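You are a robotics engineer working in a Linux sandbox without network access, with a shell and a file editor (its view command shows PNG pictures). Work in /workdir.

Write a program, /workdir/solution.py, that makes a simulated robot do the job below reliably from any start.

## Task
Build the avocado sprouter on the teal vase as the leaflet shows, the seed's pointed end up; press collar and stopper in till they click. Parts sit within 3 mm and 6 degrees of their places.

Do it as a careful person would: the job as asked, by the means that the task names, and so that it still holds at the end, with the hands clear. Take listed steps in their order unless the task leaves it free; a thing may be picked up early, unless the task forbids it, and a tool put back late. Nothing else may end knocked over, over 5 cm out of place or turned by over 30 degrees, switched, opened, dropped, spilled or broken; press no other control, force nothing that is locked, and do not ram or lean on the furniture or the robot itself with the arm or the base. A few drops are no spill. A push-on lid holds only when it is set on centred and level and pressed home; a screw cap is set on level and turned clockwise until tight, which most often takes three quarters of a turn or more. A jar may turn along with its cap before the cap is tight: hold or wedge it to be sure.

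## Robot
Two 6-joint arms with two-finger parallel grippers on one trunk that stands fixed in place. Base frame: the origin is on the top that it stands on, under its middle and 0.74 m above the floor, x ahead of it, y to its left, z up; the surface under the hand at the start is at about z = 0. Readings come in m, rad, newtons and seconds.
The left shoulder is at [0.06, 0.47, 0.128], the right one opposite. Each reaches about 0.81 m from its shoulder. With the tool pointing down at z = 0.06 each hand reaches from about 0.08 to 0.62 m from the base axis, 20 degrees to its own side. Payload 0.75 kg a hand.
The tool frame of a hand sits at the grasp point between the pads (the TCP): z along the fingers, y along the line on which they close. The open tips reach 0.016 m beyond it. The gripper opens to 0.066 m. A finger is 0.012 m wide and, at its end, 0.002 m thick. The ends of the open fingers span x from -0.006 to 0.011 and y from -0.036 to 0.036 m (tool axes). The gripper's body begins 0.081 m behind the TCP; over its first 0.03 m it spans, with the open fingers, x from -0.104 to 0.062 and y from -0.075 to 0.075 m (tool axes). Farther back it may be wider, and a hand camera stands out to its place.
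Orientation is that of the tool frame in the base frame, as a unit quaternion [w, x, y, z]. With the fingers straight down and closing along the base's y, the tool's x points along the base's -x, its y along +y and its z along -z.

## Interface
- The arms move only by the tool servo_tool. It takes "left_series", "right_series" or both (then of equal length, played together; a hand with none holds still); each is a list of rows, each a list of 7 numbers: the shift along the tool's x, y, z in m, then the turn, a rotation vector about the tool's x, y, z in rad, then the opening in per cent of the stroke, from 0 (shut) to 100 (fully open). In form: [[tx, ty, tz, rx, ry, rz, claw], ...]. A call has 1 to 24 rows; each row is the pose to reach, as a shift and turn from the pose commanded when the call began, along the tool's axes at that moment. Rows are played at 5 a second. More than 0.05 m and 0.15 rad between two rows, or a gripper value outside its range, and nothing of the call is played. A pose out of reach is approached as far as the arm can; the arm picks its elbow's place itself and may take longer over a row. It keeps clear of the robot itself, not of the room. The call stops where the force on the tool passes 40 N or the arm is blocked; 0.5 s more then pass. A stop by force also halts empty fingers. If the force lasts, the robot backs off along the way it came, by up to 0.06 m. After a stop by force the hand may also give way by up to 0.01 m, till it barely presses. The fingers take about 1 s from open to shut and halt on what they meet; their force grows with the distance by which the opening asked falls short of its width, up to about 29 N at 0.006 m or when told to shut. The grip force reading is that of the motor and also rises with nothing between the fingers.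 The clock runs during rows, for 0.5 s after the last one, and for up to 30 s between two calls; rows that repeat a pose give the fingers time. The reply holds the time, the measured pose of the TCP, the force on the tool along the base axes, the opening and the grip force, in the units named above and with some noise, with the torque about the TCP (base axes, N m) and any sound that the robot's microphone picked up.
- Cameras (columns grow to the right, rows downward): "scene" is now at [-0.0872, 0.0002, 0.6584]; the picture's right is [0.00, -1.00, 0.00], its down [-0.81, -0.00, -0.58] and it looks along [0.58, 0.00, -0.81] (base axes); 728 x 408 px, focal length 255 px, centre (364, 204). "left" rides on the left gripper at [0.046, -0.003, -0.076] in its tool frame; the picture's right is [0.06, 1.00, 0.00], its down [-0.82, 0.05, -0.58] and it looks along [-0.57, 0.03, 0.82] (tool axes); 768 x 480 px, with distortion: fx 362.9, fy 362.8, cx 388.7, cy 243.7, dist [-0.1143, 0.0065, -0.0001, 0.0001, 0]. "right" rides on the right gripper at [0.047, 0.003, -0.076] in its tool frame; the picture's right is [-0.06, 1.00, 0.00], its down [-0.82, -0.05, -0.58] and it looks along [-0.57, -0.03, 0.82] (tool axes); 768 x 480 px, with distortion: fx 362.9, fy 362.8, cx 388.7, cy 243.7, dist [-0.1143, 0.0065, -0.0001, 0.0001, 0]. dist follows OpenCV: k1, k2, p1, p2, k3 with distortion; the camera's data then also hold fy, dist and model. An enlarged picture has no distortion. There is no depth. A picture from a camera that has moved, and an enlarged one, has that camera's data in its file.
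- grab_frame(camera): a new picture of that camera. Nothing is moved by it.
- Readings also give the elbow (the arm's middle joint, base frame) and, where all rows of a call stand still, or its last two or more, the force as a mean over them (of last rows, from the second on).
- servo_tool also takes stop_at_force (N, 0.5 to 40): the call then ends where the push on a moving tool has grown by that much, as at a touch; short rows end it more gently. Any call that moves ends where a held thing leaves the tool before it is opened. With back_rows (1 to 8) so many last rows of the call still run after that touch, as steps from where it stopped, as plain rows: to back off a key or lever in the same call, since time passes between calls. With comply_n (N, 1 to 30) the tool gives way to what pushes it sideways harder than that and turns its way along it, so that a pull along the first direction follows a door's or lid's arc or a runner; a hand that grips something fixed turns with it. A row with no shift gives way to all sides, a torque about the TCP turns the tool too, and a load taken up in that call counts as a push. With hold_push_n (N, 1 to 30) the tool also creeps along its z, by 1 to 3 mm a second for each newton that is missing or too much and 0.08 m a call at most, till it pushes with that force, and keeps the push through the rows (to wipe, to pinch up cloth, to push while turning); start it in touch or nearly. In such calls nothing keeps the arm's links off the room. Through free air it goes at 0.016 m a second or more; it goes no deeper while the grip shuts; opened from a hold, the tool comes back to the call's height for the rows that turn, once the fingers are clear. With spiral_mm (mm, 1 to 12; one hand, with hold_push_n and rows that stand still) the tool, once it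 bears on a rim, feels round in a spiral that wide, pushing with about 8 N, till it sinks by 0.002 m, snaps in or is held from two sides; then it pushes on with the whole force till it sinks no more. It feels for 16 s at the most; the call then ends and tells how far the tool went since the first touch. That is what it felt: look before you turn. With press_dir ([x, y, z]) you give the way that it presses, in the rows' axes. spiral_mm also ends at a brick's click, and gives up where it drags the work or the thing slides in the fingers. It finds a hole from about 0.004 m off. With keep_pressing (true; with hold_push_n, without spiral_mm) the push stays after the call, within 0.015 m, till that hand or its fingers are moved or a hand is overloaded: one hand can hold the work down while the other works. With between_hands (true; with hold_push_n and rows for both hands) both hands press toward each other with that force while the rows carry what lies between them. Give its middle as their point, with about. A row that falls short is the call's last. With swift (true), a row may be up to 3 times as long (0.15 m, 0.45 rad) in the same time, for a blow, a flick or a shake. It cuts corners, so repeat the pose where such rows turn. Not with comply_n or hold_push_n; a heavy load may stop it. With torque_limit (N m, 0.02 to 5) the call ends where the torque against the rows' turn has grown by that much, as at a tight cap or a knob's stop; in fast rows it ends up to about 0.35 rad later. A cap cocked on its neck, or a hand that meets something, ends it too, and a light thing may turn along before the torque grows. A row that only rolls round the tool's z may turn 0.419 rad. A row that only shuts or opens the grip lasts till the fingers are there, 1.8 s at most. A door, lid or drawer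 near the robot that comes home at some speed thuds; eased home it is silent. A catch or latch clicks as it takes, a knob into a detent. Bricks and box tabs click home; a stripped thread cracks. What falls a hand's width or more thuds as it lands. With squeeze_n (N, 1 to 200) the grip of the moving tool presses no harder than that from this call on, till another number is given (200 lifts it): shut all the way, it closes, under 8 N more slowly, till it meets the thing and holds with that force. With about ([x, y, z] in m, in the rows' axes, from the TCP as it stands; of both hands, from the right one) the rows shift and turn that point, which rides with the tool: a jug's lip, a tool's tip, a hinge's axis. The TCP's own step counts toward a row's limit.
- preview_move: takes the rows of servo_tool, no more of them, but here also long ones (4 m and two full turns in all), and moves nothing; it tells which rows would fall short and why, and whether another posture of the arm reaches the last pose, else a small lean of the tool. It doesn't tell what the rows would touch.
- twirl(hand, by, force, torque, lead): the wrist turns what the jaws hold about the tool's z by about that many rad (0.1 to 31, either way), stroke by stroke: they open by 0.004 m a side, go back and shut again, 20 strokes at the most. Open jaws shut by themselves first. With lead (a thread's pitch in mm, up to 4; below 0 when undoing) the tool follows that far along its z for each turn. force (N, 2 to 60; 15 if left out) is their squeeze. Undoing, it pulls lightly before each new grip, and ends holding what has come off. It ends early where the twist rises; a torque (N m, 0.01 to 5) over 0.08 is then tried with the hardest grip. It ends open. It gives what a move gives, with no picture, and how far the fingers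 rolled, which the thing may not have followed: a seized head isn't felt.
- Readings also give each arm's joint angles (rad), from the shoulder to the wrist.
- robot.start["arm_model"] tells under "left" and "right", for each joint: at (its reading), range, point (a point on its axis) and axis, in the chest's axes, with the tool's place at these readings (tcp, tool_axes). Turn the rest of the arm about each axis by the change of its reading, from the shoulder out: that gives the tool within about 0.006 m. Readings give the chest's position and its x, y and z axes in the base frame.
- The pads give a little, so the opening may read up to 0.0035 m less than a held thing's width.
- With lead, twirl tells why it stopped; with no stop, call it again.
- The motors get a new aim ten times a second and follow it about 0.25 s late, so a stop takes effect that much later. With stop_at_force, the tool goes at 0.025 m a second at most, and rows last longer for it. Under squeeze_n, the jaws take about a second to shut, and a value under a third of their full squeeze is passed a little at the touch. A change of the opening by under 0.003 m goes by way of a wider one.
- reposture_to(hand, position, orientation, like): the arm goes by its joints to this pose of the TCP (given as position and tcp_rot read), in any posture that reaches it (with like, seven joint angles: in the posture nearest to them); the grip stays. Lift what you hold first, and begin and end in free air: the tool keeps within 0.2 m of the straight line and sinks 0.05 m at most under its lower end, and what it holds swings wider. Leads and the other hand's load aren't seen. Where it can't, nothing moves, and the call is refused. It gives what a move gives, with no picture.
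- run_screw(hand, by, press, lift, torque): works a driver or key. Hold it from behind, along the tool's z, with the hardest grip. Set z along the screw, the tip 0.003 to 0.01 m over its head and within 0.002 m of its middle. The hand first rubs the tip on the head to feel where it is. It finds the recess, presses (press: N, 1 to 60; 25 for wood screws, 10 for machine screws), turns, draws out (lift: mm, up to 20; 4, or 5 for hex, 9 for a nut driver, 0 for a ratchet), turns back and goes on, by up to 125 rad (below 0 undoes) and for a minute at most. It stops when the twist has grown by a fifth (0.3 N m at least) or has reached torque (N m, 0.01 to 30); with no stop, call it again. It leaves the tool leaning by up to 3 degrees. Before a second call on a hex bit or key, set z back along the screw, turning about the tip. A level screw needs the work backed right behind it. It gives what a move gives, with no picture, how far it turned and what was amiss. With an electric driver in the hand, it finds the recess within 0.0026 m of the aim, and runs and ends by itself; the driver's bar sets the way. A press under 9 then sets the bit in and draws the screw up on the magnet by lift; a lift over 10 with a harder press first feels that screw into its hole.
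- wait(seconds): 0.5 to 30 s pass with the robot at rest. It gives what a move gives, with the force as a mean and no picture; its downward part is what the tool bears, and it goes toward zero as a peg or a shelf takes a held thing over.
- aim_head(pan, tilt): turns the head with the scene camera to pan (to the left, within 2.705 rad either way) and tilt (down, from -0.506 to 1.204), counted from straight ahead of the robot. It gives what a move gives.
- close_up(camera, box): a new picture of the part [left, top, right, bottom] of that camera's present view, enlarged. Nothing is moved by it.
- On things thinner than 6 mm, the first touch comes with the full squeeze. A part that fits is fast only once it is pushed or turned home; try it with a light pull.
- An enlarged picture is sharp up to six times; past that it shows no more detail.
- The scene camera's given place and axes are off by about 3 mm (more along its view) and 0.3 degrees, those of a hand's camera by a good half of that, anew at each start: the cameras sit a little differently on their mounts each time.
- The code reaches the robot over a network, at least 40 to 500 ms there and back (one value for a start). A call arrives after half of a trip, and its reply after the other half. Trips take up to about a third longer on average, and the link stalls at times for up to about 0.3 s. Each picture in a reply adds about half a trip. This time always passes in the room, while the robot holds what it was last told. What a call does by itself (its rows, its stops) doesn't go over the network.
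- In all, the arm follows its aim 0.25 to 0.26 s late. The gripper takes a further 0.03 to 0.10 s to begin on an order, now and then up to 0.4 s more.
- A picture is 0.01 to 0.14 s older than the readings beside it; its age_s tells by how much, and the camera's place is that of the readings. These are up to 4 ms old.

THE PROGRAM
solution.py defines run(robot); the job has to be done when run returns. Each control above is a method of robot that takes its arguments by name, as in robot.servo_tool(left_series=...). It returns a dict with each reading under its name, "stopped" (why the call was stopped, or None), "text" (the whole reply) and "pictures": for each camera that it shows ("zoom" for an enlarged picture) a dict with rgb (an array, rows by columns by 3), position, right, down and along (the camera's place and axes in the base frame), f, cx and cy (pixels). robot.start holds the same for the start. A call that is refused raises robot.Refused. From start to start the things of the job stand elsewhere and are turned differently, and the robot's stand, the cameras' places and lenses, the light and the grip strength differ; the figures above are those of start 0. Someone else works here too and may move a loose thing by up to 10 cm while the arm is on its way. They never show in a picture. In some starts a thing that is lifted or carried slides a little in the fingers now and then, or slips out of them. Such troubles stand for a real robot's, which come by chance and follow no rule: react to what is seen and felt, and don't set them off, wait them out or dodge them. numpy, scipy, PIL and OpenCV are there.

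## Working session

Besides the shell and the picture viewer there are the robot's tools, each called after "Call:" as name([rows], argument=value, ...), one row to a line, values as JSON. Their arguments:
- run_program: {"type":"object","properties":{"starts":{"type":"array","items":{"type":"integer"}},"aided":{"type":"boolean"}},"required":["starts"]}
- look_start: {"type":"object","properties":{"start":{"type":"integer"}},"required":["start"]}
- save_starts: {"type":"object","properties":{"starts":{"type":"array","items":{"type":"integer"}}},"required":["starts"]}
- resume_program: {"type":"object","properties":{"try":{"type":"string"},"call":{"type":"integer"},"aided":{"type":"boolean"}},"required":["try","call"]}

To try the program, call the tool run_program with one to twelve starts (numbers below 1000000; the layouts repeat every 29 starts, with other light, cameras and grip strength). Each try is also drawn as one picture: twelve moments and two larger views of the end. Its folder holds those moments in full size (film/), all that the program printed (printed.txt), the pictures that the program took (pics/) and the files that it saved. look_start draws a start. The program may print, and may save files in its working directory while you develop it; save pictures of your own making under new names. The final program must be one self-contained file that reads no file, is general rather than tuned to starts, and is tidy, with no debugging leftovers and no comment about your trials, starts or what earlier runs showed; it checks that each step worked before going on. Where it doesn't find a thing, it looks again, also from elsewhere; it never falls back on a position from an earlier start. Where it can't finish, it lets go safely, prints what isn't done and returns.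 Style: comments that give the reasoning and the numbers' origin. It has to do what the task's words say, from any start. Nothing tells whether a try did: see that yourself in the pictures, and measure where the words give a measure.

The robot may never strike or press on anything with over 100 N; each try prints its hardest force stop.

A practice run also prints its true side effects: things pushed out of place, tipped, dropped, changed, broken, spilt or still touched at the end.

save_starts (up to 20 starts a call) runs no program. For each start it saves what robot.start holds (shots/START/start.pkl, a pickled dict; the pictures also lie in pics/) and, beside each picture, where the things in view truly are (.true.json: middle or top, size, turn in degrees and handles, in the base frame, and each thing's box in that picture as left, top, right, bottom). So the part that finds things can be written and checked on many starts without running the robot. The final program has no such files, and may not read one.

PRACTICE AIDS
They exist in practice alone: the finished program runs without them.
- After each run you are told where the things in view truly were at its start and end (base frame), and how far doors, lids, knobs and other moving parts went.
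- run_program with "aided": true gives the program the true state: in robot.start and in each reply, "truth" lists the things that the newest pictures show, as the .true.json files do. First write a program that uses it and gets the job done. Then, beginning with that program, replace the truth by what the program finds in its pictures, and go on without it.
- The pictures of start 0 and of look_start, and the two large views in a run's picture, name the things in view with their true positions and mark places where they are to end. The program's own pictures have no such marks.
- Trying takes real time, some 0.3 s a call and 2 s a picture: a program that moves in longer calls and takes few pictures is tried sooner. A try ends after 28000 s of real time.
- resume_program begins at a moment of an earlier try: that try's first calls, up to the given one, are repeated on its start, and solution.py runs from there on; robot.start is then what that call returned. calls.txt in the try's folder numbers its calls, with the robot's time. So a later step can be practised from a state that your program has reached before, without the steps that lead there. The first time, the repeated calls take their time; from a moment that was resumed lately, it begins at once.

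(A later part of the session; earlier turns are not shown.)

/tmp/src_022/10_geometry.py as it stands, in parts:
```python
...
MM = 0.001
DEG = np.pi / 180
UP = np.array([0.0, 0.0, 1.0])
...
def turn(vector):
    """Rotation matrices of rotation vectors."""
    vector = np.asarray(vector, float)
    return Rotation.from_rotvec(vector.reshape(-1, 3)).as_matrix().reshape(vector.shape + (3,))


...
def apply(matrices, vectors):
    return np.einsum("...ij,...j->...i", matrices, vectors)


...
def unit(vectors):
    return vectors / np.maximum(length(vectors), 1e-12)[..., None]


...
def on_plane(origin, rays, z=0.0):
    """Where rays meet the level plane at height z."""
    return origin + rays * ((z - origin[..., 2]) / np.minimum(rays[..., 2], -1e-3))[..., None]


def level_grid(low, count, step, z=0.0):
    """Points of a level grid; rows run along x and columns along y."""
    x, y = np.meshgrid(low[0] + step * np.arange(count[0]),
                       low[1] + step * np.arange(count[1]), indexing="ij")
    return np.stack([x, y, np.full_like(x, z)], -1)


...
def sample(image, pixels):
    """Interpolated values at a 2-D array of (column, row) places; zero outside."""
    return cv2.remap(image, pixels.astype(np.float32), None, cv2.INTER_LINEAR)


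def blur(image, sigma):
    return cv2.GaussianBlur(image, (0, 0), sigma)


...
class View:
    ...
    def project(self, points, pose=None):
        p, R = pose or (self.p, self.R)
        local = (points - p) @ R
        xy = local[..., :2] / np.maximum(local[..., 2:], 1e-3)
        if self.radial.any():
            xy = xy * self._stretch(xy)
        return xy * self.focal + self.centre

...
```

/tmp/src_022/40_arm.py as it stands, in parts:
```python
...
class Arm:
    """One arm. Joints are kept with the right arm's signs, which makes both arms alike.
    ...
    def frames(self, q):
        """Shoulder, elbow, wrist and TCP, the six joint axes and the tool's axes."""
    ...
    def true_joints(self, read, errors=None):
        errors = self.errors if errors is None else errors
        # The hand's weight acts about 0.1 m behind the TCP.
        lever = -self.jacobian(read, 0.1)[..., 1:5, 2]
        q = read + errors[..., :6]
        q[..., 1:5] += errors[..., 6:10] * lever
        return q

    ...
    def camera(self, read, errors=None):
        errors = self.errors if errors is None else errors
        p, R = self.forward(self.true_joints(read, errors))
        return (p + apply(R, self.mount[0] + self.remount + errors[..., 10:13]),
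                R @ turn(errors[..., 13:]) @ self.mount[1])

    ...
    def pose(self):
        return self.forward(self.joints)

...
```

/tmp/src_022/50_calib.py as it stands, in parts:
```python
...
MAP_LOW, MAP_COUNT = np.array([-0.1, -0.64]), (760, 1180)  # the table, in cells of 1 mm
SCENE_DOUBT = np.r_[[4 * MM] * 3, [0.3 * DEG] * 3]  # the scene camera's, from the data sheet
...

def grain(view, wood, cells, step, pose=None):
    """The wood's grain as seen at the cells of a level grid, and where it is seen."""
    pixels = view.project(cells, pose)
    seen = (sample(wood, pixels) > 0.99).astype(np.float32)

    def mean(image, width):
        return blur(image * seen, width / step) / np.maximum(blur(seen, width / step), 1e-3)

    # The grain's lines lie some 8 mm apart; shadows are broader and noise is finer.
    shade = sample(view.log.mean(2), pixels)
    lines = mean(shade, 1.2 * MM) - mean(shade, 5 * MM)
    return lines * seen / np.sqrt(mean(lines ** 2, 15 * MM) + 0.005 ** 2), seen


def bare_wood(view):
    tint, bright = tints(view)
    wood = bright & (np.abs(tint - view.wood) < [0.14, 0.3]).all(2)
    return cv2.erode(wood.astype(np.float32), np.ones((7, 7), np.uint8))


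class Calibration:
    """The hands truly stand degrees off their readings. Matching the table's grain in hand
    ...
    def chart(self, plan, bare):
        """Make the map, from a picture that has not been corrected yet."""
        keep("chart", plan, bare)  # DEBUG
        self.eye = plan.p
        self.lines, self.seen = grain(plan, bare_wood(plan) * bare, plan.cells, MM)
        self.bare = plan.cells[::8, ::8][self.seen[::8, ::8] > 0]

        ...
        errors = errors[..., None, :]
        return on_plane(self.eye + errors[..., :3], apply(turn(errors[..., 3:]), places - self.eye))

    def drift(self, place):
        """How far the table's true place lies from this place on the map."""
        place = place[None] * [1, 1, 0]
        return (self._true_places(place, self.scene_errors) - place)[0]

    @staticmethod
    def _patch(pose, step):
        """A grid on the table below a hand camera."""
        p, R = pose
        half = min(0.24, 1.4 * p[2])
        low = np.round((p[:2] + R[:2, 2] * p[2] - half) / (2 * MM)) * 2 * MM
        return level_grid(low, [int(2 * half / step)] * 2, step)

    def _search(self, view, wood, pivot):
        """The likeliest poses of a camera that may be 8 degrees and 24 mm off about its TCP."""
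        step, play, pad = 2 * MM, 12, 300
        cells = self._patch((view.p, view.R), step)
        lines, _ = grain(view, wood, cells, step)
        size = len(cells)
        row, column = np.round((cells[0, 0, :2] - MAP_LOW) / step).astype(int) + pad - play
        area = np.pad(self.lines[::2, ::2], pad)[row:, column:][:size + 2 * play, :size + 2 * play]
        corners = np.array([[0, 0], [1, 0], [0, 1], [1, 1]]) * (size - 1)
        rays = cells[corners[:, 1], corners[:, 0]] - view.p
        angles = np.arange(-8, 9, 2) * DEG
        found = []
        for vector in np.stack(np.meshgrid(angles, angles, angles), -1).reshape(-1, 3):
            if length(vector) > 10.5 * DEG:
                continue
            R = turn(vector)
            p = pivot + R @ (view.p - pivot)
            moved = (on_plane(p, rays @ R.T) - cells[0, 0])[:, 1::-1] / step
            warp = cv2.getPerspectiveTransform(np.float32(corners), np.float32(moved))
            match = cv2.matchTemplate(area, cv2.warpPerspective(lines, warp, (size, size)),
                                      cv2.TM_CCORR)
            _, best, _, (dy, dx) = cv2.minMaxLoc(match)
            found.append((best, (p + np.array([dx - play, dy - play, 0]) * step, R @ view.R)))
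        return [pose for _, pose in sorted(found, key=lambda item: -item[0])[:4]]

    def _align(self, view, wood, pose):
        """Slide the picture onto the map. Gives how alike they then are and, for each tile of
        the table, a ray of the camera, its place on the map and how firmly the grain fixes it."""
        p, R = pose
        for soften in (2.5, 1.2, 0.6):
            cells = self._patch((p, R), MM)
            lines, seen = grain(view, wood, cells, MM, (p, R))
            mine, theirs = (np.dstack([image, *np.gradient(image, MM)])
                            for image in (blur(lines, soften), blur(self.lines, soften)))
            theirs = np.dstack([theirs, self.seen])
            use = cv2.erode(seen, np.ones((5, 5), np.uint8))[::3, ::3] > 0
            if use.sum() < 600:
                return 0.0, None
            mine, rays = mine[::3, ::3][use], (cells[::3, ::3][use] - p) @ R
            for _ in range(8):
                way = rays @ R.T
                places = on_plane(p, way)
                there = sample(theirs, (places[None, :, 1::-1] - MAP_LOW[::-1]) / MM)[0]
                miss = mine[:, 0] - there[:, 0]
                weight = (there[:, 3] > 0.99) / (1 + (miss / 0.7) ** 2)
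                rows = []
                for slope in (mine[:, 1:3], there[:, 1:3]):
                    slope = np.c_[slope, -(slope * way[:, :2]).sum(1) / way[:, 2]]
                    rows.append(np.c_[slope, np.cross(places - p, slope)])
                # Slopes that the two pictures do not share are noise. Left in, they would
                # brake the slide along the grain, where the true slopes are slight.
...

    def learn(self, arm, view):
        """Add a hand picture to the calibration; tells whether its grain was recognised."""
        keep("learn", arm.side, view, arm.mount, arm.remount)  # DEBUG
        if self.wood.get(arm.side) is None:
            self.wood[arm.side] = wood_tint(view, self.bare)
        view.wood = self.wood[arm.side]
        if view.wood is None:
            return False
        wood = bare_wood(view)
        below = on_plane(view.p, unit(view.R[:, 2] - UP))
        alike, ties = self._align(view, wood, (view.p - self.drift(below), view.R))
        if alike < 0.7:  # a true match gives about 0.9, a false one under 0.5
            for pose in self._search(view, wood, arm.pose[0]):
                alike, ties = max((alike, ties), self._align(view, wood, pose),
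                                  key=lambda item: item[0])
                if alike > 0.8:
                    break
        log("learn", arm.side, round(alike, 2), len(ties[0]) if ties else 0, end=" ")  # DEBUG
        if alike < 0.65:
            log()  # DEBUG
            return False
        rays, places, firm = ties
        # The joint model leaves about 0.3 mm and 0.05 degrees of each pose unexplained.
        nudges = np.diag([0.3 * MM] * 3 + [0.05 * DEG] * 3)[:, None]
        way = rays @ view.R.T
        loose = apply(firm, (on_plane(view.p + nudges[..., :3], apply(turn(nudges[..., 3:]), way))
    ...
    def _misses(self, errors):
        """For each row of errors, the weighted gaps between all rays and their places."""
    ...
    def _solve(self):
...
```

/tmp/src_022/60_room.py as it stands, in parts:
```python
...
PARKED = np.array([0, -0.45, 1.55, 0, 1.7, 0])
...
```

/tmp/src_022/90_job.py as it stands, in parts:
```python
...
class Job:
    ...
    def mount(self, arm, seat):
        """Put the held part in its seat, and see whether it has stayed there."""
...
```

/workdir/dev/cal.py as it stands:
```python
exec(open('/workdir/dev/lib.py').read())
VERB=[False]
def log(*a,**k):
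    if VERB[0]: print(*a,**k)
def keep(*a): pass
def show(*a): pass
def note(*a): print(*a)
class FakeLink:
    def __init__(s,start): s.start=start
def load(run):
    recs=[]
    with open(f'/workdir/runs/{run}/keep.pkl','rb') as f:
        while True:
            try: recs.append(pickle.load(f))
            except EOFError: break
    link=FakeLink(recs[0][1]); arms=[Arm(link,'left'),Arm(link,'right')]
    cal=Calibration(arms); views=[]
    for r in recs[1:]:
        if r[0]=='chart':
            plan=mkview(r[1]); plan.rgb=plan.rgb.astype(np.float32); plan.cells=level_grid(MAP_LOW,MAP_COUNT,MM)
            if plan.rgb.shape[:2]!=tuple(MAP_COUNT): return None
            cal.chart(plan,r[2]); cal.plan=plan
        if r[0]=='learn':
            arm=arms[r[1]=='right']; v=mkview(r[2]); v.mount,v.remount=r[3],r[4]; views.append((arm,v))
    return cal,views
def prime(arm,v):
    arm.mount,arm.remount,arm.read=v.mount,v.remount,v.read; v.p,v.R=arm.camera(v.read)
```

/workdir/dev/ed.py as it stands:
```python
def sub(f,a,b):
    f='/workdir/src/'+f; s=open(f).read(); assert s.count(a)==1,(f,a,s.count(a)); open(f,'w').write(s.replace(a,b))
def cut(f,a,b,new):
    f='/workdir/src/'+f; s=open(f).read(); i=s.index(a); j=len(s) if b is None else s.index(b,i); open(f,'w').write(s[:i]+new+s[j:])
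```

```bash
cd /workdir && cat > /tmp/e.py <<'EOF'
exec(open('/workdir/dev/ed.py').read())
cut('50_calib.py','    def _search(self','    def _align(self','''    def _search(self, view, wood, pivot):
        """The likeliest poses of a camera that may be some 4 degrees and 8 mm off each way about
        its TCP. One line of grain is much like the next, so thousands of random poses each
        climb to a better match of their own, and the worse ones drop out round by round."""
        cells = self._patch((view.p, view.R))
        lines = grain(view, wood, cells)[0] * on_map(self.seen, cells)
        chance = np.random.default_rng(len(self.records))
        picks = chance.permutation(np.flatnonzero(np.abs(lines) > 0.8))[:400]
        if len(picks) < 400:
            return []
        rays, signs = cells.reshape(-1, 3)[picks] - view.p, np.sign(lines.ravel()[picks])
        focus = view.p + rays.mean(0)  # turns about this point keep the middle of a match

        def poses(changes):
            R = turn(changes[:, 3:])
            return focus + changes[:, :3] + R @ (view.p - focus), R

        def likeness(changes, count):
            scores = []
            for batch in np.array_split(changes.reshape(-1, 6), 1 + changes.size // 12000):
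                p, R = map(np.float32, poses(batch))
                places = on_plane(p[:, None], np.float32(rays[:count]) @ np.swapaxes(R, 1, 2))
                scores.append(on_map(self.lines, places) @ signs[:count])
            return np.concatenate(scores).reshape(changes.shape[:-1])

        changes = chance.normal(size=(100000, 6)) * np.repeat([8 * MM, 4 * DEG], 3)
        changes *= np.linspace(0, 1.5, len(changes))[:, None] ** 0.25
        changes[:, :3] += np.cross(changes[:, 3:], focus - pivot)
        changes = changes[np.argsort(-likeness(changes, 120))[:3000]]
        strides = np.outer(np.linspace(0, 1, 8), np.repeat([1.8 * MM, 0.6 * DEG], 3))
        while len(changes) > 3:
            brood = changes[:, None] + chance.normal(size=(len(changes), 8, 6)) * strides
            scores = likeness(brood, 400)
            better = np.argsort(-scores.max(1))[:int(0.6 * len(changes))]
            changes = brood[better, scores[better].argmax(1)]
        p, R = poses(changes)
        return list(zip(p, R @ view.R))

''')
cut('50_calib.py','    @staticmethod\n    def _patch','    def _search','''    @staticmethod
    def _patch(pose):
        """A grid on the table below a hand camera."""
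        p, R = pose
        half = min(0.24, 1.4 * p[2])
        return level_grid(p[:2] + R[:2, 2] * p[2] - half, [int(2 * half / MM)] * 2, MM)

''')
cut('50_calib.py','def grain(','def bare_wood','''def on_map(image, places):
    return sample(image, (places[..., 1::-1] - np.float32(MAP_LOW[::-1])) / MM)


def grain(view, wood, cells, pose=None):
    """The wood's grain as seen at the cells of a millimetre grid, and where it is seen."""
    pixels = view.project(cells, pose)
    seen = (sample(wood, pixels) > 0.99).astype(np.float32)

    def mean(image, width):
        return blur(image * seen, width) / np.maximum(blur(seen, width), 1e-3)

    # The grain's lines lie some 8 mm apart; shadows are broader and noise is finer.
    shade = sample(view.log.mean(2), pixels)
    lines = mean(shade, 1.2) - mean(shade, 5)
    return lines * seen / np.sqrt(mean(lines ** 2, 15) + 0.005 ** 2), seen


''')
sub('50_calib.py','bare_wood(plan) * bare, plan.cells, MM)','bare_wood(plan) * bare, plan.cells)')
sub('50_calib.py','''            cells = self._patch((p, R), MM)
            lines, seen = grain(view, wood, cells, MM, (p, R))''','''            cells = self._patch((p, R))
            lines, seen = grain(view, wood, cells, (p, R))''')
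sub('50_calib.py','''sample(theirs, (places[None, :, 1::-1] - MAP_LOW[::-1]) / MM)[0]''','''on_map(theirs, places[None])[0]''')
cut('50_calib.py','        below = on_plane(view.p','        log("learn"','''        if rough:
            guesses = self._search(view, wood, arm.pose[0])
        else:
            guesses = [(view.p - self.drift(on_plane(view.p, view.R[:, 2] - UP)), view.R)]
        alike, ties = max((self._align(view, wood, pose) for pose in guesses),
                          key=lambda match: match[0], default=(0.0, None))
''')
sub('50_calib.py','def learn(self, arm, view):','def learn(self, arm, view, rough=False):')
EOF
python3 /tmp/e.py; cat > dev/c3.py <<'EOF'
exec(open('/workdir/dev/cal.py').read())
VERB[0]=True
for run in sys.argv[1:]:
    r=load(run)
    if r is None: continue
    cal,views=r; print('==',run)
    cal.seen[:, :62]=0; cal.lines*=cal.seen
    for arm,v in views:
        prime(arm,v); t=time.time()
        ok=cal.learn(arm,v,True)
        if ok:
            e=np.concatenate([cal.scene_errors]+[a.errors for a in cal.arms])[None]
            m=cal._misses(e)[0]; k=np.cumsum([2*len(r[2]) for r in cal.records])[:-1]
            print('      ',np.array([np.sqrt(np.mean(x**2)) for x in np.split(m,k)]).round(1), np.array([np.median(abs(x)) for x in np.split(m,k)])[-1].round(2), round(time.time()-t,1))
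EOF
(python3 dev/c3.py 022_start58 022_start64 022_start48 > /tmp/a.txt &  python3 dev/c3.py 022_start42 022_start65 022_start61 > /tmp/b.txt; wait); cat /tmp/a.txt | cut -c1-120
```

```text
== 022_start58
learn left 0.96 38 moved [ 0.8  1.3 -0. ] [-1.22 -0.84 -0.64] rms 0.11
       [0.1] 0.06 4.0
learn left 0.96 36 moved [-0.4 -2.  -0.4] [ 0.06 -0.04 -0.12] rms 0.14
       [0.1 0.2] 0.08 3.8
learn left 0.94 40 moved [ 0.6 -0.3 -0.8] [-0.   -0.06 -0.05] rms 0.18
       [0.2 0.2 0.2] 0.12 3.9
learn left 0.92 32 moved [-1.6  0.4  0.7] [-0.14 -0.02 -0.03] rms 0.23
       [0.2 0.2 0.2 0.3] 0.11 3.9
learn left 0.87 27 moved [ 0.   0.3 -0.6] [ 0.1 -0.   0. ] rms 0.23
       [0.2 0.2 0.2 0.3 0.2] 0.11 4.1
learn right 0.96 33 moved [2.2 3.  0.6] [-6.3  -1.34 -0.53] rms 0.22
       [0.2 0.2 0.2 0.3 0.2 0.1] 0.08 4.5
learn right 0.93 25 moved [ 2.2 -1.7 -2.8] [-0.63  0.01 -0.18] rms 0.23
       [0.2 0.2 0.2 0.4 0.2 0.2 0.2] 0.11 4.6
learn right 0.94 31 moved [-0.5  0.4 -2.7] [-0.52  0.13  0.01] rms 0.34
       [0.2 0.2 0.3 0.4 0.2 0.5 0.3 0.5] 0.26 4.4
learn right 0.93 25 moved [ 1.4  1.9 -7.4] [-0.79  0.11 -0.02] rms 0.43
       [0.3 0.2 0.3 0.4 0.2 0.8 0.7 0.3 0.4] 0.32 3.8
learn right 0.96 35 moved [ 1.1  0.5 -0.1] [ 0.04 -0.11  0.06] rms 0.44
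       [0.3 0.2 0.3 0.4 0.2 0.9 0.7 0.3 0.3 0.4] 0.16 4.5
learn left 0.85 16 moved [-0.  -0.4 -0.2] [-0.04 -0.01 -0.  ] rms 0.46
       [0.3 0.2 0.3 0.4 0.3 0.9 0.7 0.3 0.3 0.4 0.6] 0.36 4.2
learn right 0.9 18 moved [ 0.  -0.3  0.4] [-0.04 -0.12  0.04] rms 0.47
       [0.3 0.2 0.3 0.4 0.3 0.8 0.8 0.4 0.3 0.3 0.6 0.7] 0.29 3.4
learn right 0.89 18 moved [-0.9  0.  -1.2] [-0.29  0.21 -0.04] rms 0.52
       [0.3 0.3 0.3 0.4 0.3 1.  0.5 0.3 0.3 0.4 0.6 1.1 0.6] 0.31 2.9
learn right 0.92 24 moved [-0.1  0.2 -0.3] [-0.19 -0.05 -0.  ] rms 0.51
       [0.3 0.3 0.3 0.4 0.3 1.  0.5 0.3 0.3 0.4 0.6 1.1 0.5 0.2] 0.13 3.2
learn right 0.82 16 moved [ 0.5 -0.4 -0.2] [-0.04  0.01 -0.06] rms 0.5
       [0.3 0.3 0.3 0.4 0.3 1.  0.5 0.3 0.2 0.4 0.6 1.2 0.5 0.3 0.4] 0.22 3.0
== 022_start64
learn left 0.95 28 moved [1.7 0.7 1. ] [-0.88  1.25 -1.2 ] rms 0.13
       [0.1] 0.07 4.4
learn left 0.95 35 moved [ 0.2  4.9 -0.3] [-0.11  0.06  0.2 ] rms 0.16
       [0.1 0.2] 0.08 4.3
learn left 0.93 37 moved [ 0.2 -0.1  1.3] [0.05 0.01 0.13] rms 0.2
       [0.2 0.2 0.2] 0.13 3.7
learn right 0.95 34 moved [-8.5 -0.3 -4.9] [ 2.71 -2.   -0.38] rms 0.18
       [0.2 0.2 0.2 0.1] 0.08 3.8
learn right 0.95 31 moved [ 5.6 11.9  1. ] [ 0.03 -0.18  0.62] rms 0.22
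       [0.2 0.2 0.3 0.2 0.2] 0.15 3.8
learn right 0.97 40 moved [0.9 0.1 0.8] [0.19 0.11 0.09] rms 0.22
       [0.2 0.2 0.3 0.2 0.3 0.2] 0.13 3.6
learn right 0.9 23 moved [ 1.9 -3.2  1.1] [-0.15 -0.07  0.16] rms 0.33
       [0.2 0.2 0.3 0.3 0.3 0.2 0.7] 0.5 2.7
learn right 0.92 24 moved [-0.  -1.1  0.1] [ 0.18 -0.36 -0.25] rms 0.41
       [0.2 0.2 0.3 0.4 0.3 0.3 0.7 0.8] 0.64 3.4
learn right 0.78 7 moved [-0.9  1.7  0. ] [ 0.15  0.19 -0.01] rms 0.42
       [0.2 0.2 0.3 0.4 0.3 0.3 0.7 0.8 0.6] 0.49 3.0
learn right 0.94 15 moved [-0.5  0.5  0.3] [0.12 0.06 0.03] rms 0.45
       [0.2 0.2 0.3 0.4 0.3 0.2 0.8 0.9 0.7 0.5] 0.2 3.9
learn left 0.83 13 moved [-0.6  0.2 -0.1] [-0.09  0.02  0.  ] rms 0.45
       [0.2 0.2 0.3 0.4 0.3 0.2 0.8 0.9 0.6 0.5 0.3] 0.23 4.1
learn right 0.75 14 moved [ 0.8 -1.9 -0.3] [ 0.02  0.09 -0.13] rms 0.46
       [0.2 0.2 0.3 0.3 0.3 0.2 0.9 0.9 0.7 0.6 0.3 0.4] 0.33 3.9
== 022_start48
learn left 0.96 36 moved [-4.5 -3.2 -3.9] [ 2.96 -0.55  0.66] rms 0.14
       [0.1] 0.06 4.3
learn left 0.96 34 moved [ 5.3 -2.   1. ] [-0.16  0.04 -0.15] rms 0.16
       [0.2 0.1] 0.08 3.9
learn left 0.95 41 moved [-0.8 -1.6  1.4] [-0.08  0.18  0.19] rms 0.18
       [0.2 0.2 0.2] 0.11 4.4
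learn left 0.93 27 moved [ 0.1 -0.4 -0.7] [ 0.12  0.07 -0.02] rms 0.19
       [0.2 0.2 0.2 0.2] 0.15 3.3
learn right 0.94 27 moved [ 0.1  3.  -1.8] [-3.82 -3.11  2.34] rms 0.2
       [0.2 0.2 0.2 0.2 0.2] 0.1 2.6
learn right 0.95 22 moved [1.3 1.6 1.3] [0.11 0.23 0.1 ] rms 0.23
       [0.2 0.2 0.2 0.2 0.3 0.3] 0.21 2.4
learn right 0.96 26 moved [0.1 0.8 0.6] [ 0.43  0.38 -0.14] rms 0.25
       [0.2 0.2 0.2 0.2 0.4 0.4 0.2] 0.14 3.0
learn right 0.94 31 moved [ 1.9 -1.4  0.7] [ 0.19  0.37 -0.  ] rms 0.29
       [0.2 0.2 0.2 0.2 0.6 0.2 0.3 0.3] 0.14 3.0
learn right 0.93 21 moved [-1.3 -0.2 -0.4] [-0.1   0.11  0.01] rms 0.3
       [0.3 0.2 0.2 0.2 0.5 0.2 0.3 0.4 0.3] 0.23 2.7
learn right 0.96 18 moved [-0.4 -0.5 -0.6] [-0.17  0.08  0.03] rms 0.34
       [0.3 0.2 0.2 0.3 0.5 0.3 0.3 0.4 0.3 0.6] 0.24 2.6
learn right 0.87 17 moved [-0.3 -0.4 -0.4] [-0.1   0.12  0.02] rms 0.35
       [0.4 0.2 0.2 0.3 0.5 0.4 0.3 0.3 0.4 0.5 0.4] 0.24 3.2
learn right 0.89 17 moved [ 0.1  0.1 -0.1] [ 0.02 -0.01  0.01] rms 0.34
       [0.4 0.2 0.2 0.3 0.5 0.4 0.3 0.3 0.4 0.5 0.4 0.3] 0.21 2.4
learn left 0.96 19 moved [-0.  -0.2  0.2] [-0.04 -0.02 -0.01] rms 0.34
       [0.3 0.2 0.2 0.3 0.5 0.4 0.3 0.4 0.4 0.5 0.5 0.3 0.2] 0.12 3.3
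learn right 0.65 6 moved [-1.6 -0.2 -0.5] [-0.09  0.25 -0.01] rms 0.34
       [0.3 0.2 0.2 0.3 0.5 0.4 0.3 0.4 0.4 0.5 0.4 0.3 0.2 0.4] 0.28 3.2
learn right 0.8 18 moved [-0.4 -0.2 -0.1] [ 0.03  0.18 -0.05] rms 0.35
       [0.3 0.2 0.2 0.3 0.5 0.4 0.3 0.4 0.4 0.5 0.5 0.3 0.2 0.4 0.4] 0.33 2.9
```

```bash
cd /workdir && grep -A1 -B2 "^==" /tmp/b.txt | cut -c1-120; tail -2 /tmp/b.txt; cat > dev/c4.py <<'EOF'
exec(open('/workdir/dev/cal.py').read())
for run in sys.argv[1:]:
    cal,views=load(run)
    cal.seen[:, :62]=0; cal.lines*=cal.seen
    for arm,v in views:
        prime(arm,v); cal.learn(arm,v,True)
    pickle.dump((cal.records,cal.scene_errors,[(a.errors,a.mount,a.remount) for a in cal.arms]),open(f'/workdir/runs/{run}/recs.pkl','wb'))
    print(run,'scene',cal.scene_errors[:3]/MM,cal.scene_errors[3:]/DEG)
    for a in cal.arms: print('  ',a.errors[:6]/DEG,a.errors[6:10].round(3),a.errors[10:13]/MM,a.errors[13:]/DEG)
EOF
(python3 dev/c4.py 022_start58 022_start64 022_start48 > /tmp/a.txt &  python3 dev/c4.py 022_start42 022_start65 022_start61 > /tmp/b.txt; wait); cat /tmp/a.txt /tmp/b.txt
```

```text
== 022_start42
learn left 0.95 27 moved [-3.8 -2.  -3.8] [ 0.54 -1.36  0.9 ] rms 0.12
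--
learn right 0.9 20 moved [-0.5  0.2 -0.1] [-0.01  0.04  0.06] rms 0.82
       [0.2 0.2 0.3 0.3 0.4 0.2 0.3 0.2 0.2 0.3 6.2 0.2 0.3 0.3 0.3] 0.18 3.5
== 022_start65
learn left 0.96 35 moved [1.6 3.5 0.3] [ 0.4   0.02 -3.29] rms 0.12
--
learn left 0.89 20 moved [-0.2 -0.1 -0.2] [-0.01  0.02  0.01] rms 0.31
       [0.3 0.2 0.3 0.3 0.2 0.6 0.3 0.2 0.3 0.3 0.2 0.4 0.3 0.3] 0.19 3.4
== 022_start61
learn left 0.96 39 moved [ 2.5  5.5 -0.1] [-1.51 -0.46 -2.29] rms 0.11
learn left 0.83 19 moved [-0.3  0.4 -0. ] [0.09 0.03 0.04] rms 0.35
       [0.2 0.2 0.2 0.3 0.3 0.5 0.3 0.4 0.3 0.4 0.3 0.6] 0.49 4.6
022_start58 scene [ 5.98 -3.15  3.9 ] [ 0.23  0.61 -0.19]
   [-0.2   0.17 -0.19 -0.49 -0.8   1.04] [ 0.01 -0.04 -0.02 -0.05] [0.7  0.77 0.24] [ 0.08  0.04 -0.1 ]
   [ 1.16  0.51  0.84 -4.86  0.9   3.41] [ 0.03 -0.1  -0.02  0.02] [ 1.08 -0.04  0.32] [ 0.16 -0.17  0.02]
022_start64 scene [ 4.16 -2.98 -1.13] [ 0.02 -0.01  1.14]
   [ 1.24  0.09 -0.09 -0.31  1.08  1.51] [-0.01  0.03 -0.01  0.03] [ 0.07 -0.16  0.11] [ 0.09 -0.06  0.02]
   [ 0.07 -0.06 -0.31  2.2  -2.9  -0.83] [ 0.01  0.03 -0.01  0.01] [0.1  0.97 0.42] [ 0.35  0.22 -0.12]
022_start48 scene [ 0.89 -3.53  5.98] [ 0.15 -0.18  0.1 ]
   [-0.35  0.43  0.03  2.3   0.11 -1.81] [-0.   -0.03  0.04 -0.01] [-0.43 -0.01  0.11] [ 0.04 -0.01 -0.  ]
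   [ 1.67 -0.04  0.36 -4.08 -1.67  0.37] [-0.   -0.03 -0.04  0.12] [ 1.9  -0.2   0.14] [-0.13 -0.02  0.05]
022_start42 scene [4.29 1.4  2.46] [-0.    0.1  -0.23]
   [-0.27  0.4  -0.3   0.12 -1.34 -1.16] [-0.01  0.03  0.02 -0.05] [0.57 0.68 0.36] [-0.29 -0.18 -0.1 ]
   [-0.55 -0.02 -0.23  0.83 -0.07  1.07] [ 0.    0.03 -0.02 -0.02] [1.68 0.13 0.14] [ 0.09 -0.03 -0.01]
022_start65 scene [ 0.7  -4.09  2.92] [-0.35 -0.05  0.61]
   [-0.03  0.11 -0.72  1.25  0.21  2.31] [ 0.01  0.01 -0.   -0.04] [1.2  0.1  0.33] [-0.07  0.05 -0.01]
   [ 1.55  0.34  0.06 -3.72 -1.36 -3.  ] [-0.01 -0.01 -0.01  0.05] [0.7  0.19 0.42] [ 0.05  0.07 -0.03]
022_start61 scene [ 1.42 -6.03 -3.4 ] [-0.08 -0.34  0.5 ]
   [ 0.66  0.21 -0.48 -0.23 -0.55  2.67] [-0.01  0.01  0.02  0.05] [ 0.03 -0.24 -0.5 ] [-0.05  0.01  0.04]
   [ 1.39  1.18 -1.35 -2.35 -2.55  0.58] [-0.03  0.03  0.06  0.02] [-1.22 -0.12 -0.22] [-0.08 -0.08  0.01]
```

```bash
cd /workdir && cat > dev/c5.py <<'EOF'
exec(open('/workdir/dev/cal.py').read())
runs=sys.argv[1:]
D={}
for run in runs:
    with open(f'/workdir/runs/{run}/keep.pkl','rb') as f: st=pickle.load(f)[1]; ch=pickle.load(f)
    recs,se,aa=pickle.load(open(f'/workdir/runs/{run}/recs.pkl','rb'))
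    D[run]=(st,ch[1]['p'],[r for r in recs if len(r[2])>9],se,aa)
B=ARM_DOUBT.copy()
EX={'toolrot':[1*DEG]*3,'baserotTCP':[1*DEG]*3,'baseshift':[3*MM]*3,'basetilt':[.4*DEG]*3,'gain':[.005]*6,'links':[2*MM]*3,'camshift':[2*MM]*3,'ecc':[.004]*12}
off=dict(zip(EX,16+np.r_[0,np.cumsum([len(v) for v in EX.values()])]))
def camera(self,read,errors=None):
    e=self.errors if errors is None else errors
    g=lambda k:e[...,off[k]:off[k]+len(EX[k])]
    q=self.true_joints(read,e)+g('gain')*(read-PARKED)+g('ecc')[...,:6]*np.sin(read)+g('ecc')[...,6:]*np.cos(read)
    pts,_,R=self.frames(q); p=pts[...,3,:]+(unit(np.diff(pts,axis=-2))*g('links')[...,None]).sum(-2)
    T=turn(g('basetilt')); p=self.shoulder+apply(T,p-self.shoulder)+g('baseshift'); R=turn(g('baserotTCP'))@T@R@turn(g('toolrot'))
    return p+apply(R,self.mount[0]+self.remount+e[...,10:13]+g('camshift')),R@turn(e[...,13:16])@self.mount[1]
Arm.camera=camera
def trial(names,scale=None,pr=False):
    global ARM_DOUBT
    out=[]
    for run in runs:
        st,eye,recs,se,aa=D[run]
        ARM_DOUBT=np.r_[B if scale is None else scale,np.concatenate([np.array(v)*(1 if k in names else 1e-6) for k,v in EX.items()])]
        link=FakeLink(st); arms=[Arm(link,'left'),Arm(link,'right')]; cal=Calibration(arms); cal.eye=eye; cal.records=recs; cal.scene_errors=se
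        for a,(e,m,r) in zip(arms,aa): a.errors[:16]=e; a.mount=m; a.remount=r
        cal._solve(); cal._solve()
        doubt=np.r_[SCENE_DOUBT,ARM_DOUBT,ARM_DOUBT]; s=np.concatenate([cal.scene_errors]+[a.errors for a in arms])/doubt
        m=cal._misses((s+np.r_[np.zeros((1,len(s))),np.eye(len(s))*1e-3])*doubt); J=(m[1:]-m[0])/1e-3
        out.append((m[0]@m[0]+s@s+np.linalg.slogdet(J@J.T+np.eye(len(s)))[1],m[0]@m[0]))
        if pr:
            print(run,'scene',cal.scene_errors[:3]/MM,cal.scene_errors[3:]/DEG)
            for a in arms: print('  ',a.errors[:6]/DEG,a.errors[6:10].round(3),a.errors[10:13]/MM,*[(k,a.errors[off[k]:off[k]+len(EX[k])]/np.array(EX[k])) for k in names])
    out=np.array(out); print(names,out[:,0].round(),out[:,0].sum().round(),'chi',out[:,1].round())
if __name__=='__main__':
    trial([])
    for k in EX: trial([k])
    trial(list(EX))
EOF
python3 dev/c5.py 022_start{58,64,48,42,65,61}
```

```text
[] [423. 315. 288. 255. 274. 278.] 1833.0 chi [212. 122.  85.  48.  73.  84.]
['toolrot'] [426. 317. 295. 260. 284. 289.] 1870.0 chi [205. 115.  80.  45.  70.  83.]
['baserotTCP'] [346. 307. 300. 276. 287. 282.] 1797.0 chi [114.  91.  70.  44.  57.  64.]
['baseshift'] [411. 297. 275. 260. 265. 280.] 1789.0 chi [194. 101.  69.  47.  61.  83.]
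['basetilt'] [271. 318. 267. 262. 267. 266.] 1651.0 chi [ 56. 113.  50.  44.  52.  57.]
['gain'] [438. 306. 283. 268. 287. 289.] 1871.0 chi [207.  94.  66.  43.  69.  80.]
['links'] [424. 307. 283. 262. 272. 279.] 1828.0 chi [204. 102.  72.  47.  62.  78.]
['camshift'] [420. 315. 279. 247. 271. 276.] 1808.0 chi [204. 111.  76.  41.  65.  76.]
['ecc'] [426. 307. 283. 267. 286. 288.] 1857.0 chi [193.  95.  65.  43.  69.  79.]
['toolrot', 'baserotTCP', 'baseshift', 'basetilt', 'gain', 'links', 'camshift', 'ecc'] [328. 312. 307. 309. 313. 311.] 1879.0 chi [40. 54. 30. 30. 32. 42.]
```

```bash
cd /workdir && cat > dev/c6.py <<'EOF'
__name__='x'
exec(open('/workdir/dev/c5.py').read())
trial(['basetilt','baseshift'],pr=True)
trial(['basetilt','camshift'])
trial(['basetilt','links'])
trial(['basetilt','baseshift','camshift'],pr=True)
trial(['basetilt','baseshift','camshift','links'])
trial(['basetilt','baseshift','camshift','gain'])
trial(['basetilt','baseshift','camshift','toolrot'])
EOF
python3 dev/c6.py 022_start{58,64,48,42,65,61}
```

```text
022_start58 scene [ 1.15 -0.61 -2.85] [ 0.06  0.09 -0.16]
   [-0.11 -0.03 -0.72 -0.48 -0.88  1.05] [ 0.01  0.03 -0.01 -0.04] [0.54 0.86 0.21] ('basetilt', array([-0.13, -0.24, -0.  ])) ('baseshift', array([-0.42, -0.65, -0.48]))
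   [ 1.2   0.65 -0.22 -4.56  0.64  3.28] [-0. -0. -0.  0.] [ 0.75 -0.22 -0.03] ('basetilt', array([-0.92, -1.33,  0.03])) ('baseshift', array([ 0.2 ,  0.76, -0.15]))
022_start64 scene [ 3.8  -0.53  2.86] [-0.03  0.19  0.63]
   [ 0.68 -0.07 -0.38 -0.33  1.38  1.43] [-0.01  0.03 -0.03  0.02] [ 0.24 -0.2   0.07] ('basetilt', array([-0.05,  0.47,  0.02])) ('baseshift', array([ 1.04,  0.8 , -0.3 ]))
   [-0.35 -0.09 -0.37  2.2  -2.49 -0.78] [ 0.01 -0.   -0.08  0.02] [ 0.12  1.13 -0.09] ('basetilt', array([-0.1 ,  0.23, -0.01])) ('baseshift', array([-1.75, -0.7 , -0.49]))
022_start48 scene [ 1.99 -1.69  3.77] [ 0.09 -0.04  0.03]
   [-0.42 -0.22  0.39  2.25  0.13 -1.82] [ 0.   -0.02  0.05 -0.01] [-0.58  0.12 -0.12] ('basetilt', array([ 0.21,  0.13, -0.01])) ('baseshift', array([-0.04, -0.77, -0.79]))
   [ 1.69 -0.98  0.45 -4.25 -2.01  0.55] [ 0.    0.   -0.02  0.04] [ 1.44  0.03 -0.04] ('basetilt', array([-0.81,  1.23,  0.04])) ('baseshift', array([-0.33,  1.08, -0.27]))
022_start42 scene [2.33 0.77 0.7 ] [ 0.02 -0.03 -0.14]
   [-0.19  0.24 -0.29  0.08 -1.19 -1.14] [-0.    0.02  0.01 -0.04] [0.58 0.78 0.07] ('basetilt', array([ 0.08, -0.27, -0.  ])) ('baseshift', array([-0.53, -0.18, -0.52]))
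   [-0.4  -0.1   0.26  0.9  -0.01  1.11] [ 0.    0.   -0.01 -0.01] [1.71 0.01 0.02] ('basetilt', array([ 0.12, -0.44, -0.01])) ('baseshift', array([ 0.09,  0.03, -0.3 ]))
022_start65 scene [ 1.01 -1.49  0.38] [-0.42 -0.04  0.32]
   [-0.31 -0.22 -0.68  1.25  0.13  2.3 ] [ 0.    0.04  0.   -0.04] [1.11 0.2  0.18] ('basetilt', array([ 0.12,  0.07, -0.01])) ('baseshift', array([ 0.65, -0.61, -0.44]))
   [ 1.27 -0.56  0.19 -3.82 -1.35 -2.96] [-0.   -0.   -0.01  0.01] [0.39 0.4  0.06] ('basetilt', array([-0.72,  0.66,  0.03])) ('baseshift', array([-0.83,  0.89, -0.78]))
022_start61 scene [ 2.35 -4.34 -0.44] [-0.08 -0.11  0.26]
   [ 0.4   0.44 -0.33 -0.22 -0.7   2.64] [-0.01 -0.    0.01  0.06] [ 0.1  -0.3  -0.23] ('basetilt', array([-0.01,  0.21,  0.01])) ('baseshift', array([0.44, 0.58, 0.67]))
   [ 1.15  0.53 -1.13 -2.47 -2.57  0.67] [-0.02  0.02  0.07 -0.  ] [-1.36  0.12 -0.15] ('basetilt', array([-0.38,  1.08,  0.03])) ('baseshift', array([-0.88,  0.24,  0.01]))
['basetilt', 'baseshift'] [269. 302. 257. 267. 261. 268.] 1625.0 chi [47. 94. 39. 41. 43. 55.]
['basetilt', 'camshift'] [273. 316. 262. 254. 264. 260.] 1628.0 chi [51. 99. 45. 37. 43. 47.]
['basetilt', 'links'] [273. 310. 263. 269. 268. 268.] 1650.0 chi [47. 93. 38. 42. 44. 53.]
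022_start58 scene [ 1.   -0.59 -2.38] [ 0.07  0.08 -0.17]
   [-0.15  0.18 -0.88 -0.49 -0.83  0.92] [ 0.    0.03  0.01 -0.03] [0.04 0.09 0.06] ('basetilt', array([-0.13, -0.28, -0.  ])) ('baseshift', array([-0.41, -0.54, -0.17])) ('camshift', array([0.34, 0.7 , 0.47]))
   [ 1.21  0.73 -0.18 -4.56  0.67  3.33] [-0.   -0.01  0.    0.01] [ 0.06 -0.02  0.01] ('basetilt', array([-0.94, -1.32,  0.03])) ('baseshift', array([ 0.22,  0.65, -0.04])) ('camshift', array([ 0.45, -0.16,  0.05]))
022_start64 scene [ 3.82 -0.11  3.32] [-0.04  0.2   0.63]
   [ 0.72  0.02 -0.3  -0.31  1.38  1.48] [-0.01  0.02  0.    0.02] [ 0.04 -0.04  0.  ] ('basetilt', array([-0.06,  0.5 ,  0.02])) ('baseshift', array([ 1.05,  0.95, -0.29])) ('camshift', array([ 0.36, -0.29,  0.03]))
   [-0.39  0.13 -0.64  2.21 -2.42 -0.93] [ 0.    0.   -0.09  0.01] [ 0.03  0.13 -0.  ] ('basetilt', array([-0.03,  0.3 , -0.01])) ('baseshift', array([-1.77, -0.93, -0.55])) ('camshift', array([ 0.22,  1.  , -0.04]))
022_start48 scene [ 1.83 -1.75  3.96] [ 0.1  -0.06  0.02]
   [-0.46 -0.28  0.29  2.27  0.12 -1.86] [ 0.   -0.01  0.01 -0.02] [-0.07  0.02  0.01] ('basetilt', array([ 0.22,  0.13, -0.01])) ('baseshift', array([-0.04, -0.7 , -0.61])) ('camshift', array([-0.56,  0.17,  0.04]))
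   [ 1.68 -0.76  0.38 -4.26 -1.95  0.56] [-0.   -0.   -0.03  0.04] [ 0.12  0.01 -0.  ] ('basetilt', array([-0.74,  1.15,  0.04])) ('baseshift', array([-0.3 ,  1.03, -0.22])) ('camshift', array([ 0.92,  0.12, -0.01]))
022_start42 scene [2.22 0.79 0.59] [ 0.02 -0.08 -0.12]
   [-0.18  0.38 -0.23  0.06 -1.17 -1.23] [-0.01  0.01  0.04 -0.03] [ 0.06  0.08 -0.02] ('basetilt', array([ 0.07, -0.41, -0.  ])) ('baseshift', array([-0.49, -0.11, -0.62])) ('camshift', array([ 0.49,  0.66, -0.12]))
   [-0.44  0.13  0.28  0.89  0.05  1.06] [ 0.   -0.01 -0.01  0.01] [0.13 0.   0.01] ('basetilt', array([ 0.15, -0.44, -0.01])) ('baseshift', array([ 0.07, -0.04, -0.15])) ('camshift', array([1.04, 0.04, 0.06]))
022_start65 scene [ 0.66 -1.33  1.03] [-0.43 -0.06  0.32]
   [-0.3   0.19 -0.75  1.24  0.19  2.28] [-0.01  0.04  0.02 -0.01] [0.11 0.01 0.03] ('basetilt', array([ 0.13,  0.04, -0.01])) ('baseshift', array([ 0.68, -0.47, -0.19])) ('camshift', array([0.91, 0.1 , 0.26]))
   [ 1.28 -0.34  0.1  -3.81 -1.34 -3.  ] [-0.   -0.01  0.01  0.02] [0.04 0.03 0.02] ('basetilt', array([-0.76,  0.66,  0.03])) ('baseshift', array([-0.8 ,  0.72, -0.54])) ('camshift', array([0.33, 0.25, 0.13]))
022_start61 scene [ 2.77 -4.32 -1.21] [-0.08 -0.08  0.26]
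   [ 0.43  0.24 -0.08 -0.23 -0.76  2.69] [-0.01 -0.01  0.01  0.04] [ 0.02 -0.03 -0.11] ('basetilt', array([-0.02,  0.25,  0.01])) ('baseshift', array([0.4 , 0.33, 0.01])) ('camshift', array([ 0.19, -0.27, -0.85]))
   [ 1.12  0.05 -1.04 -2.5  -2.59  0.63] [-0.01  0.03  0.01 -0.01] [-0.14  0.02 -0.02] ('basetilt', array([-0.32,  1.18,  0.03])) ('baseshift', array([-0.92,  0.48, -0.26])) ('camshift', array([-1.1 ,  0.18, -0.13]))
['basetilt', 'baseshift', 'camshift'] [271. 298. 256. 259. 262. 262.] 1608.0 chi [43. 83. 35. 35. 38. 46.]
['basetilt', 'baseshift', 'camshift', 'links'] [275. 299. 259. 262. 265. 265.] 1626.0 chi [43. 80. 34. 34. 37. 46.]
['basetilt', 'baseshift', 'camshift', 'gain'] [288. 300. 269. 272. 275. 274.] 1679.0 chi [43. 73. 33. 32. 36. 44.]
['basetilt', 'baseshift', 'camshift', 'toolrot'] [283. 303. 267. 268. 273. 275.] 1669.0 chi [43. 81. 35. 34. 38. 46.]
```

```bash
cd /workdir && cat > dev/c6.py <<'EOF'
__name__='x'
exec(open('/workdir/dev/c5.py').read())
def T(j1=.8,j2=2.5,sag=.03,cs=1.2,cr=.2,bt=.4,bs=2.5,extra=[],pr=False):
    EX['basetilt']=[bt*DEG]*2+[1e-6]; EX['baseshift']=[bs*MM]*3
    print((j1,j2,sag,cs,cr,bt,bs),end=' '); trial(['basetilt','baseshift']+extra,np.r_[[j1*DEG]*3,[j2*DEG]*3,np.ones(4)*sag,[cs*MM]*3,[cr*DEG]*3],pr)
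T(pr=True); T(sag=.015); T(sag=np.array([.01,.02,.03,.03])); T(sag=.001); T(bt=.25); T(bs=1.5); T(cs=1.8); T(cr=.1); T(extra=['baserotTCP'])
EOF
python3 dev/c6.py 022_start{58,64,48,42,65,61} | cut -c1-200
```

```text
(0.8, 2.5, 0.03, 1.2, 0.2, 0.4, 2.5) 022_start58 scene [ 1.1  -0.59 -2.43] [ 0.08  0.09 -0.23]
   [-0.21  0.07 -0.44 -0.49 -0.83  0.95] [ 0.01  0.    0.   -0.01] [0.78 1.34 0.58] ('basetilt', array([-0.11, -0.28, -0.  ])) ('baseshift', array([-0.25, -0.69, -0.29]))
   [ 1.15  0.66 -0.18 -4.56  0.65  3.3 ] [ 0.   -0.01 -0.    0.  ] [ 0.89 -0.29 -0.03] ('basetilt', array([-0.94, -1.31,  0.  ])) ('baseshift', array([ 0.08,  0.78, -0.13]))
022_start64 scene [ 4.06 -0.22  3.12] [-0.05  0.21  0.7 ]
   [ 0.78 -0.16 -0.1  -0.3   1.33  1.45] [ 0.    0.01 -0.    0.01] [ 0.59 -0.56  0.05] ('basetilt', array([-0.05,  0.49,  0.  ])) ('baseshift', array([ 1.09,  1.04, -0.35]))
   [-0.26  0.06 -0.5   2.19 -2.59 -0.85] [ 0.01  0.   -0.02  0.01] [ 0.51  1.78 -0.11] ('basetilt', array([ 0.02,  0.25, -0.  ])) ('baseshift', array([-1.73, -1.  , -0.5 ]))
022_start48 scene [ 2.03 -1.99  4.14] [ 0.11 -0.05 -0.02]
   [-0.48 -0.13  0.21  2.26  0.12 -1.83] [-0.   -0.01  0.01 -0.01] [-1.1   0.28  0.16] ('basetilt', array([ 0.23,  0.13, -0.  ])) ('baseshift', array([ 0.14, -0.83, -0.6 ]))
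   [ 1.63 -0.64  0.17 -4.25 -2.01  0.54] [-0.01  0.01 -0.01  0.02] [1.95 0.26 0.04] ('basetilt', array([-0.72,  1.13,  0.  ])) ('baseshift', array([-0.46,  1.14, -0.12]))
022_start42 scene [2.37 0.81 0.66] [ 0.02 -0.07 -0.12]
   [-0.18  0.32 -0.02  0.05 -1.12 -1.2 ] [-0.   -0.    0.01 -0.01] [0.87 1.27 0.02] ('basetilt', array([ 0.07, -0.39, -0.  ])) ('baseshift', array([-0.55, -0.12, -0.61]))
   [-0.43  0.13  0.16  0.88  0.02  1.07] [ 0.   -0.   -0.01  0.  ] [2.11 0.06 0.18] ('basetilt', array([ 0.16, -0.45, -0.  ])) ('baseshift', array([ 0.18, -0.01, -0.16]))
022_start65 scene [ 0.71 -1.54  1.23] [-0.43 -0.05  0.33]
   [-0.29  0.04 -0.3   1.24  0.2   2.28] [-0.    0.01  0.01 -0.  ] [1.83 0.21 0.23] ('basetilt', array([ 0.15,  0.02, -0.  ])) ('baseshift', array([ 0.81, -0.53, -0.28]))
   [ 1.3  -0.29  0.02 -3.81 -1.36 -2.99] [-0.01 -0.    0.    0.01] [0.68 0.5  0.22] ('basetilt', array([-0.77,  0.67,  0.  ])) ('baseshift', array([-0.92,  0.77, -0.6 ]))
022_start61 scene [ 2.96 -4.51 -0.84] [-0.08 -0.07  0.24]
   [ 0.38  0.21 -0.22 -0.21 -0.75  2.65] [-0.01  0.    0.    0.02] [ 0.23 -0.46 -1.37] ('basetilt', array([-0.02,  0.27,  0.  ])) ('baseshift', array([0.64, 0.33, 0.15]))
   [ 1.12  0.01 -0.65 -2.49 -2.58  0.63] [-0.01 -0.    0.    0.  ] [-2.19  0.32 -0.47] ('basetilt', array([-0.34,  1.18,  0.  ])) ('baseshift', array([-1.1 ,  0.38, -0.27]))
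['basetilt', 'baseshift'] [239. 272. 228. 223. 231. 234.] 1427.0 chi [45. 89. 36. 36. 39. 49.]
(0.8, 2.5, 0.015, 1.2, 0.2, 0.4, 2.5) ['basetilt', 'baseshift'] [235. 269. 225. 218. 226. 231.] 1404.0 chi [45. 91. 37. 36. 40. 50.]
(0.8, 2.5, array([0.01, 0.02, 0.03, 0.03]), 1.2, 0.2, 0.4, 2.5) ['basetilt', 'baseshift'] [235. 269. 224. 218. 227. 231.] 1404.0 chi [45. 89. 36. 36. 40. 49.]
(0.8, 2.5, 0.001, 1.2, 0.2, 0.4, 2.5) ['basetilt', 'baseshift'] [231. 267. 222. 214. 222. 228.] 1384.0 chi [46. 92. 38. 37. 40. 51.]
(0.8, 2.5, 0.03, 1.2, 0.2, 0.25, 2.5) ['basetilt', 'baseshift'] [240. 269. 227. 220. 229. 233.] 1418.0 chi [45. 90. 37. 36. 40. 50.]
(0.8, 2.5, 0.03, 1.2, 0.2, 0.4, 1.5) ['basetilt', 'baseshift'] [239. 277. 229. 221. 231. 233.] 1430.0 chi [45. 93. 38. 36. 40. 49.]
(0.8, 2.5, 0.03, 1.8, 0.2, 0.4, 2.5) ['basetilt', 'baseshift'] [242. 273. 230. 224. 233. 234.] 1437.0 chi [44. 88. 36. 35. 39. 48.]
(0.8, 2.5, 0.03, 1.2, 0.1, 0.4, 2.5) ['basetilt', 'baseshift'] [237. 281. 225. 225. 228. 230.] 1426.0 chi [45. 99. 37. 39. 40. 49.]
(0.8, 2.5, 0.03, 1.2, 0.2, 0.4, 2.5) ['basetilt', 'baseshift', 'baserotTCP'] [260. 271. 247. 242. 251. 254.] 1525.0 chi [44. 69. 35. 34. 38. 48.]
```

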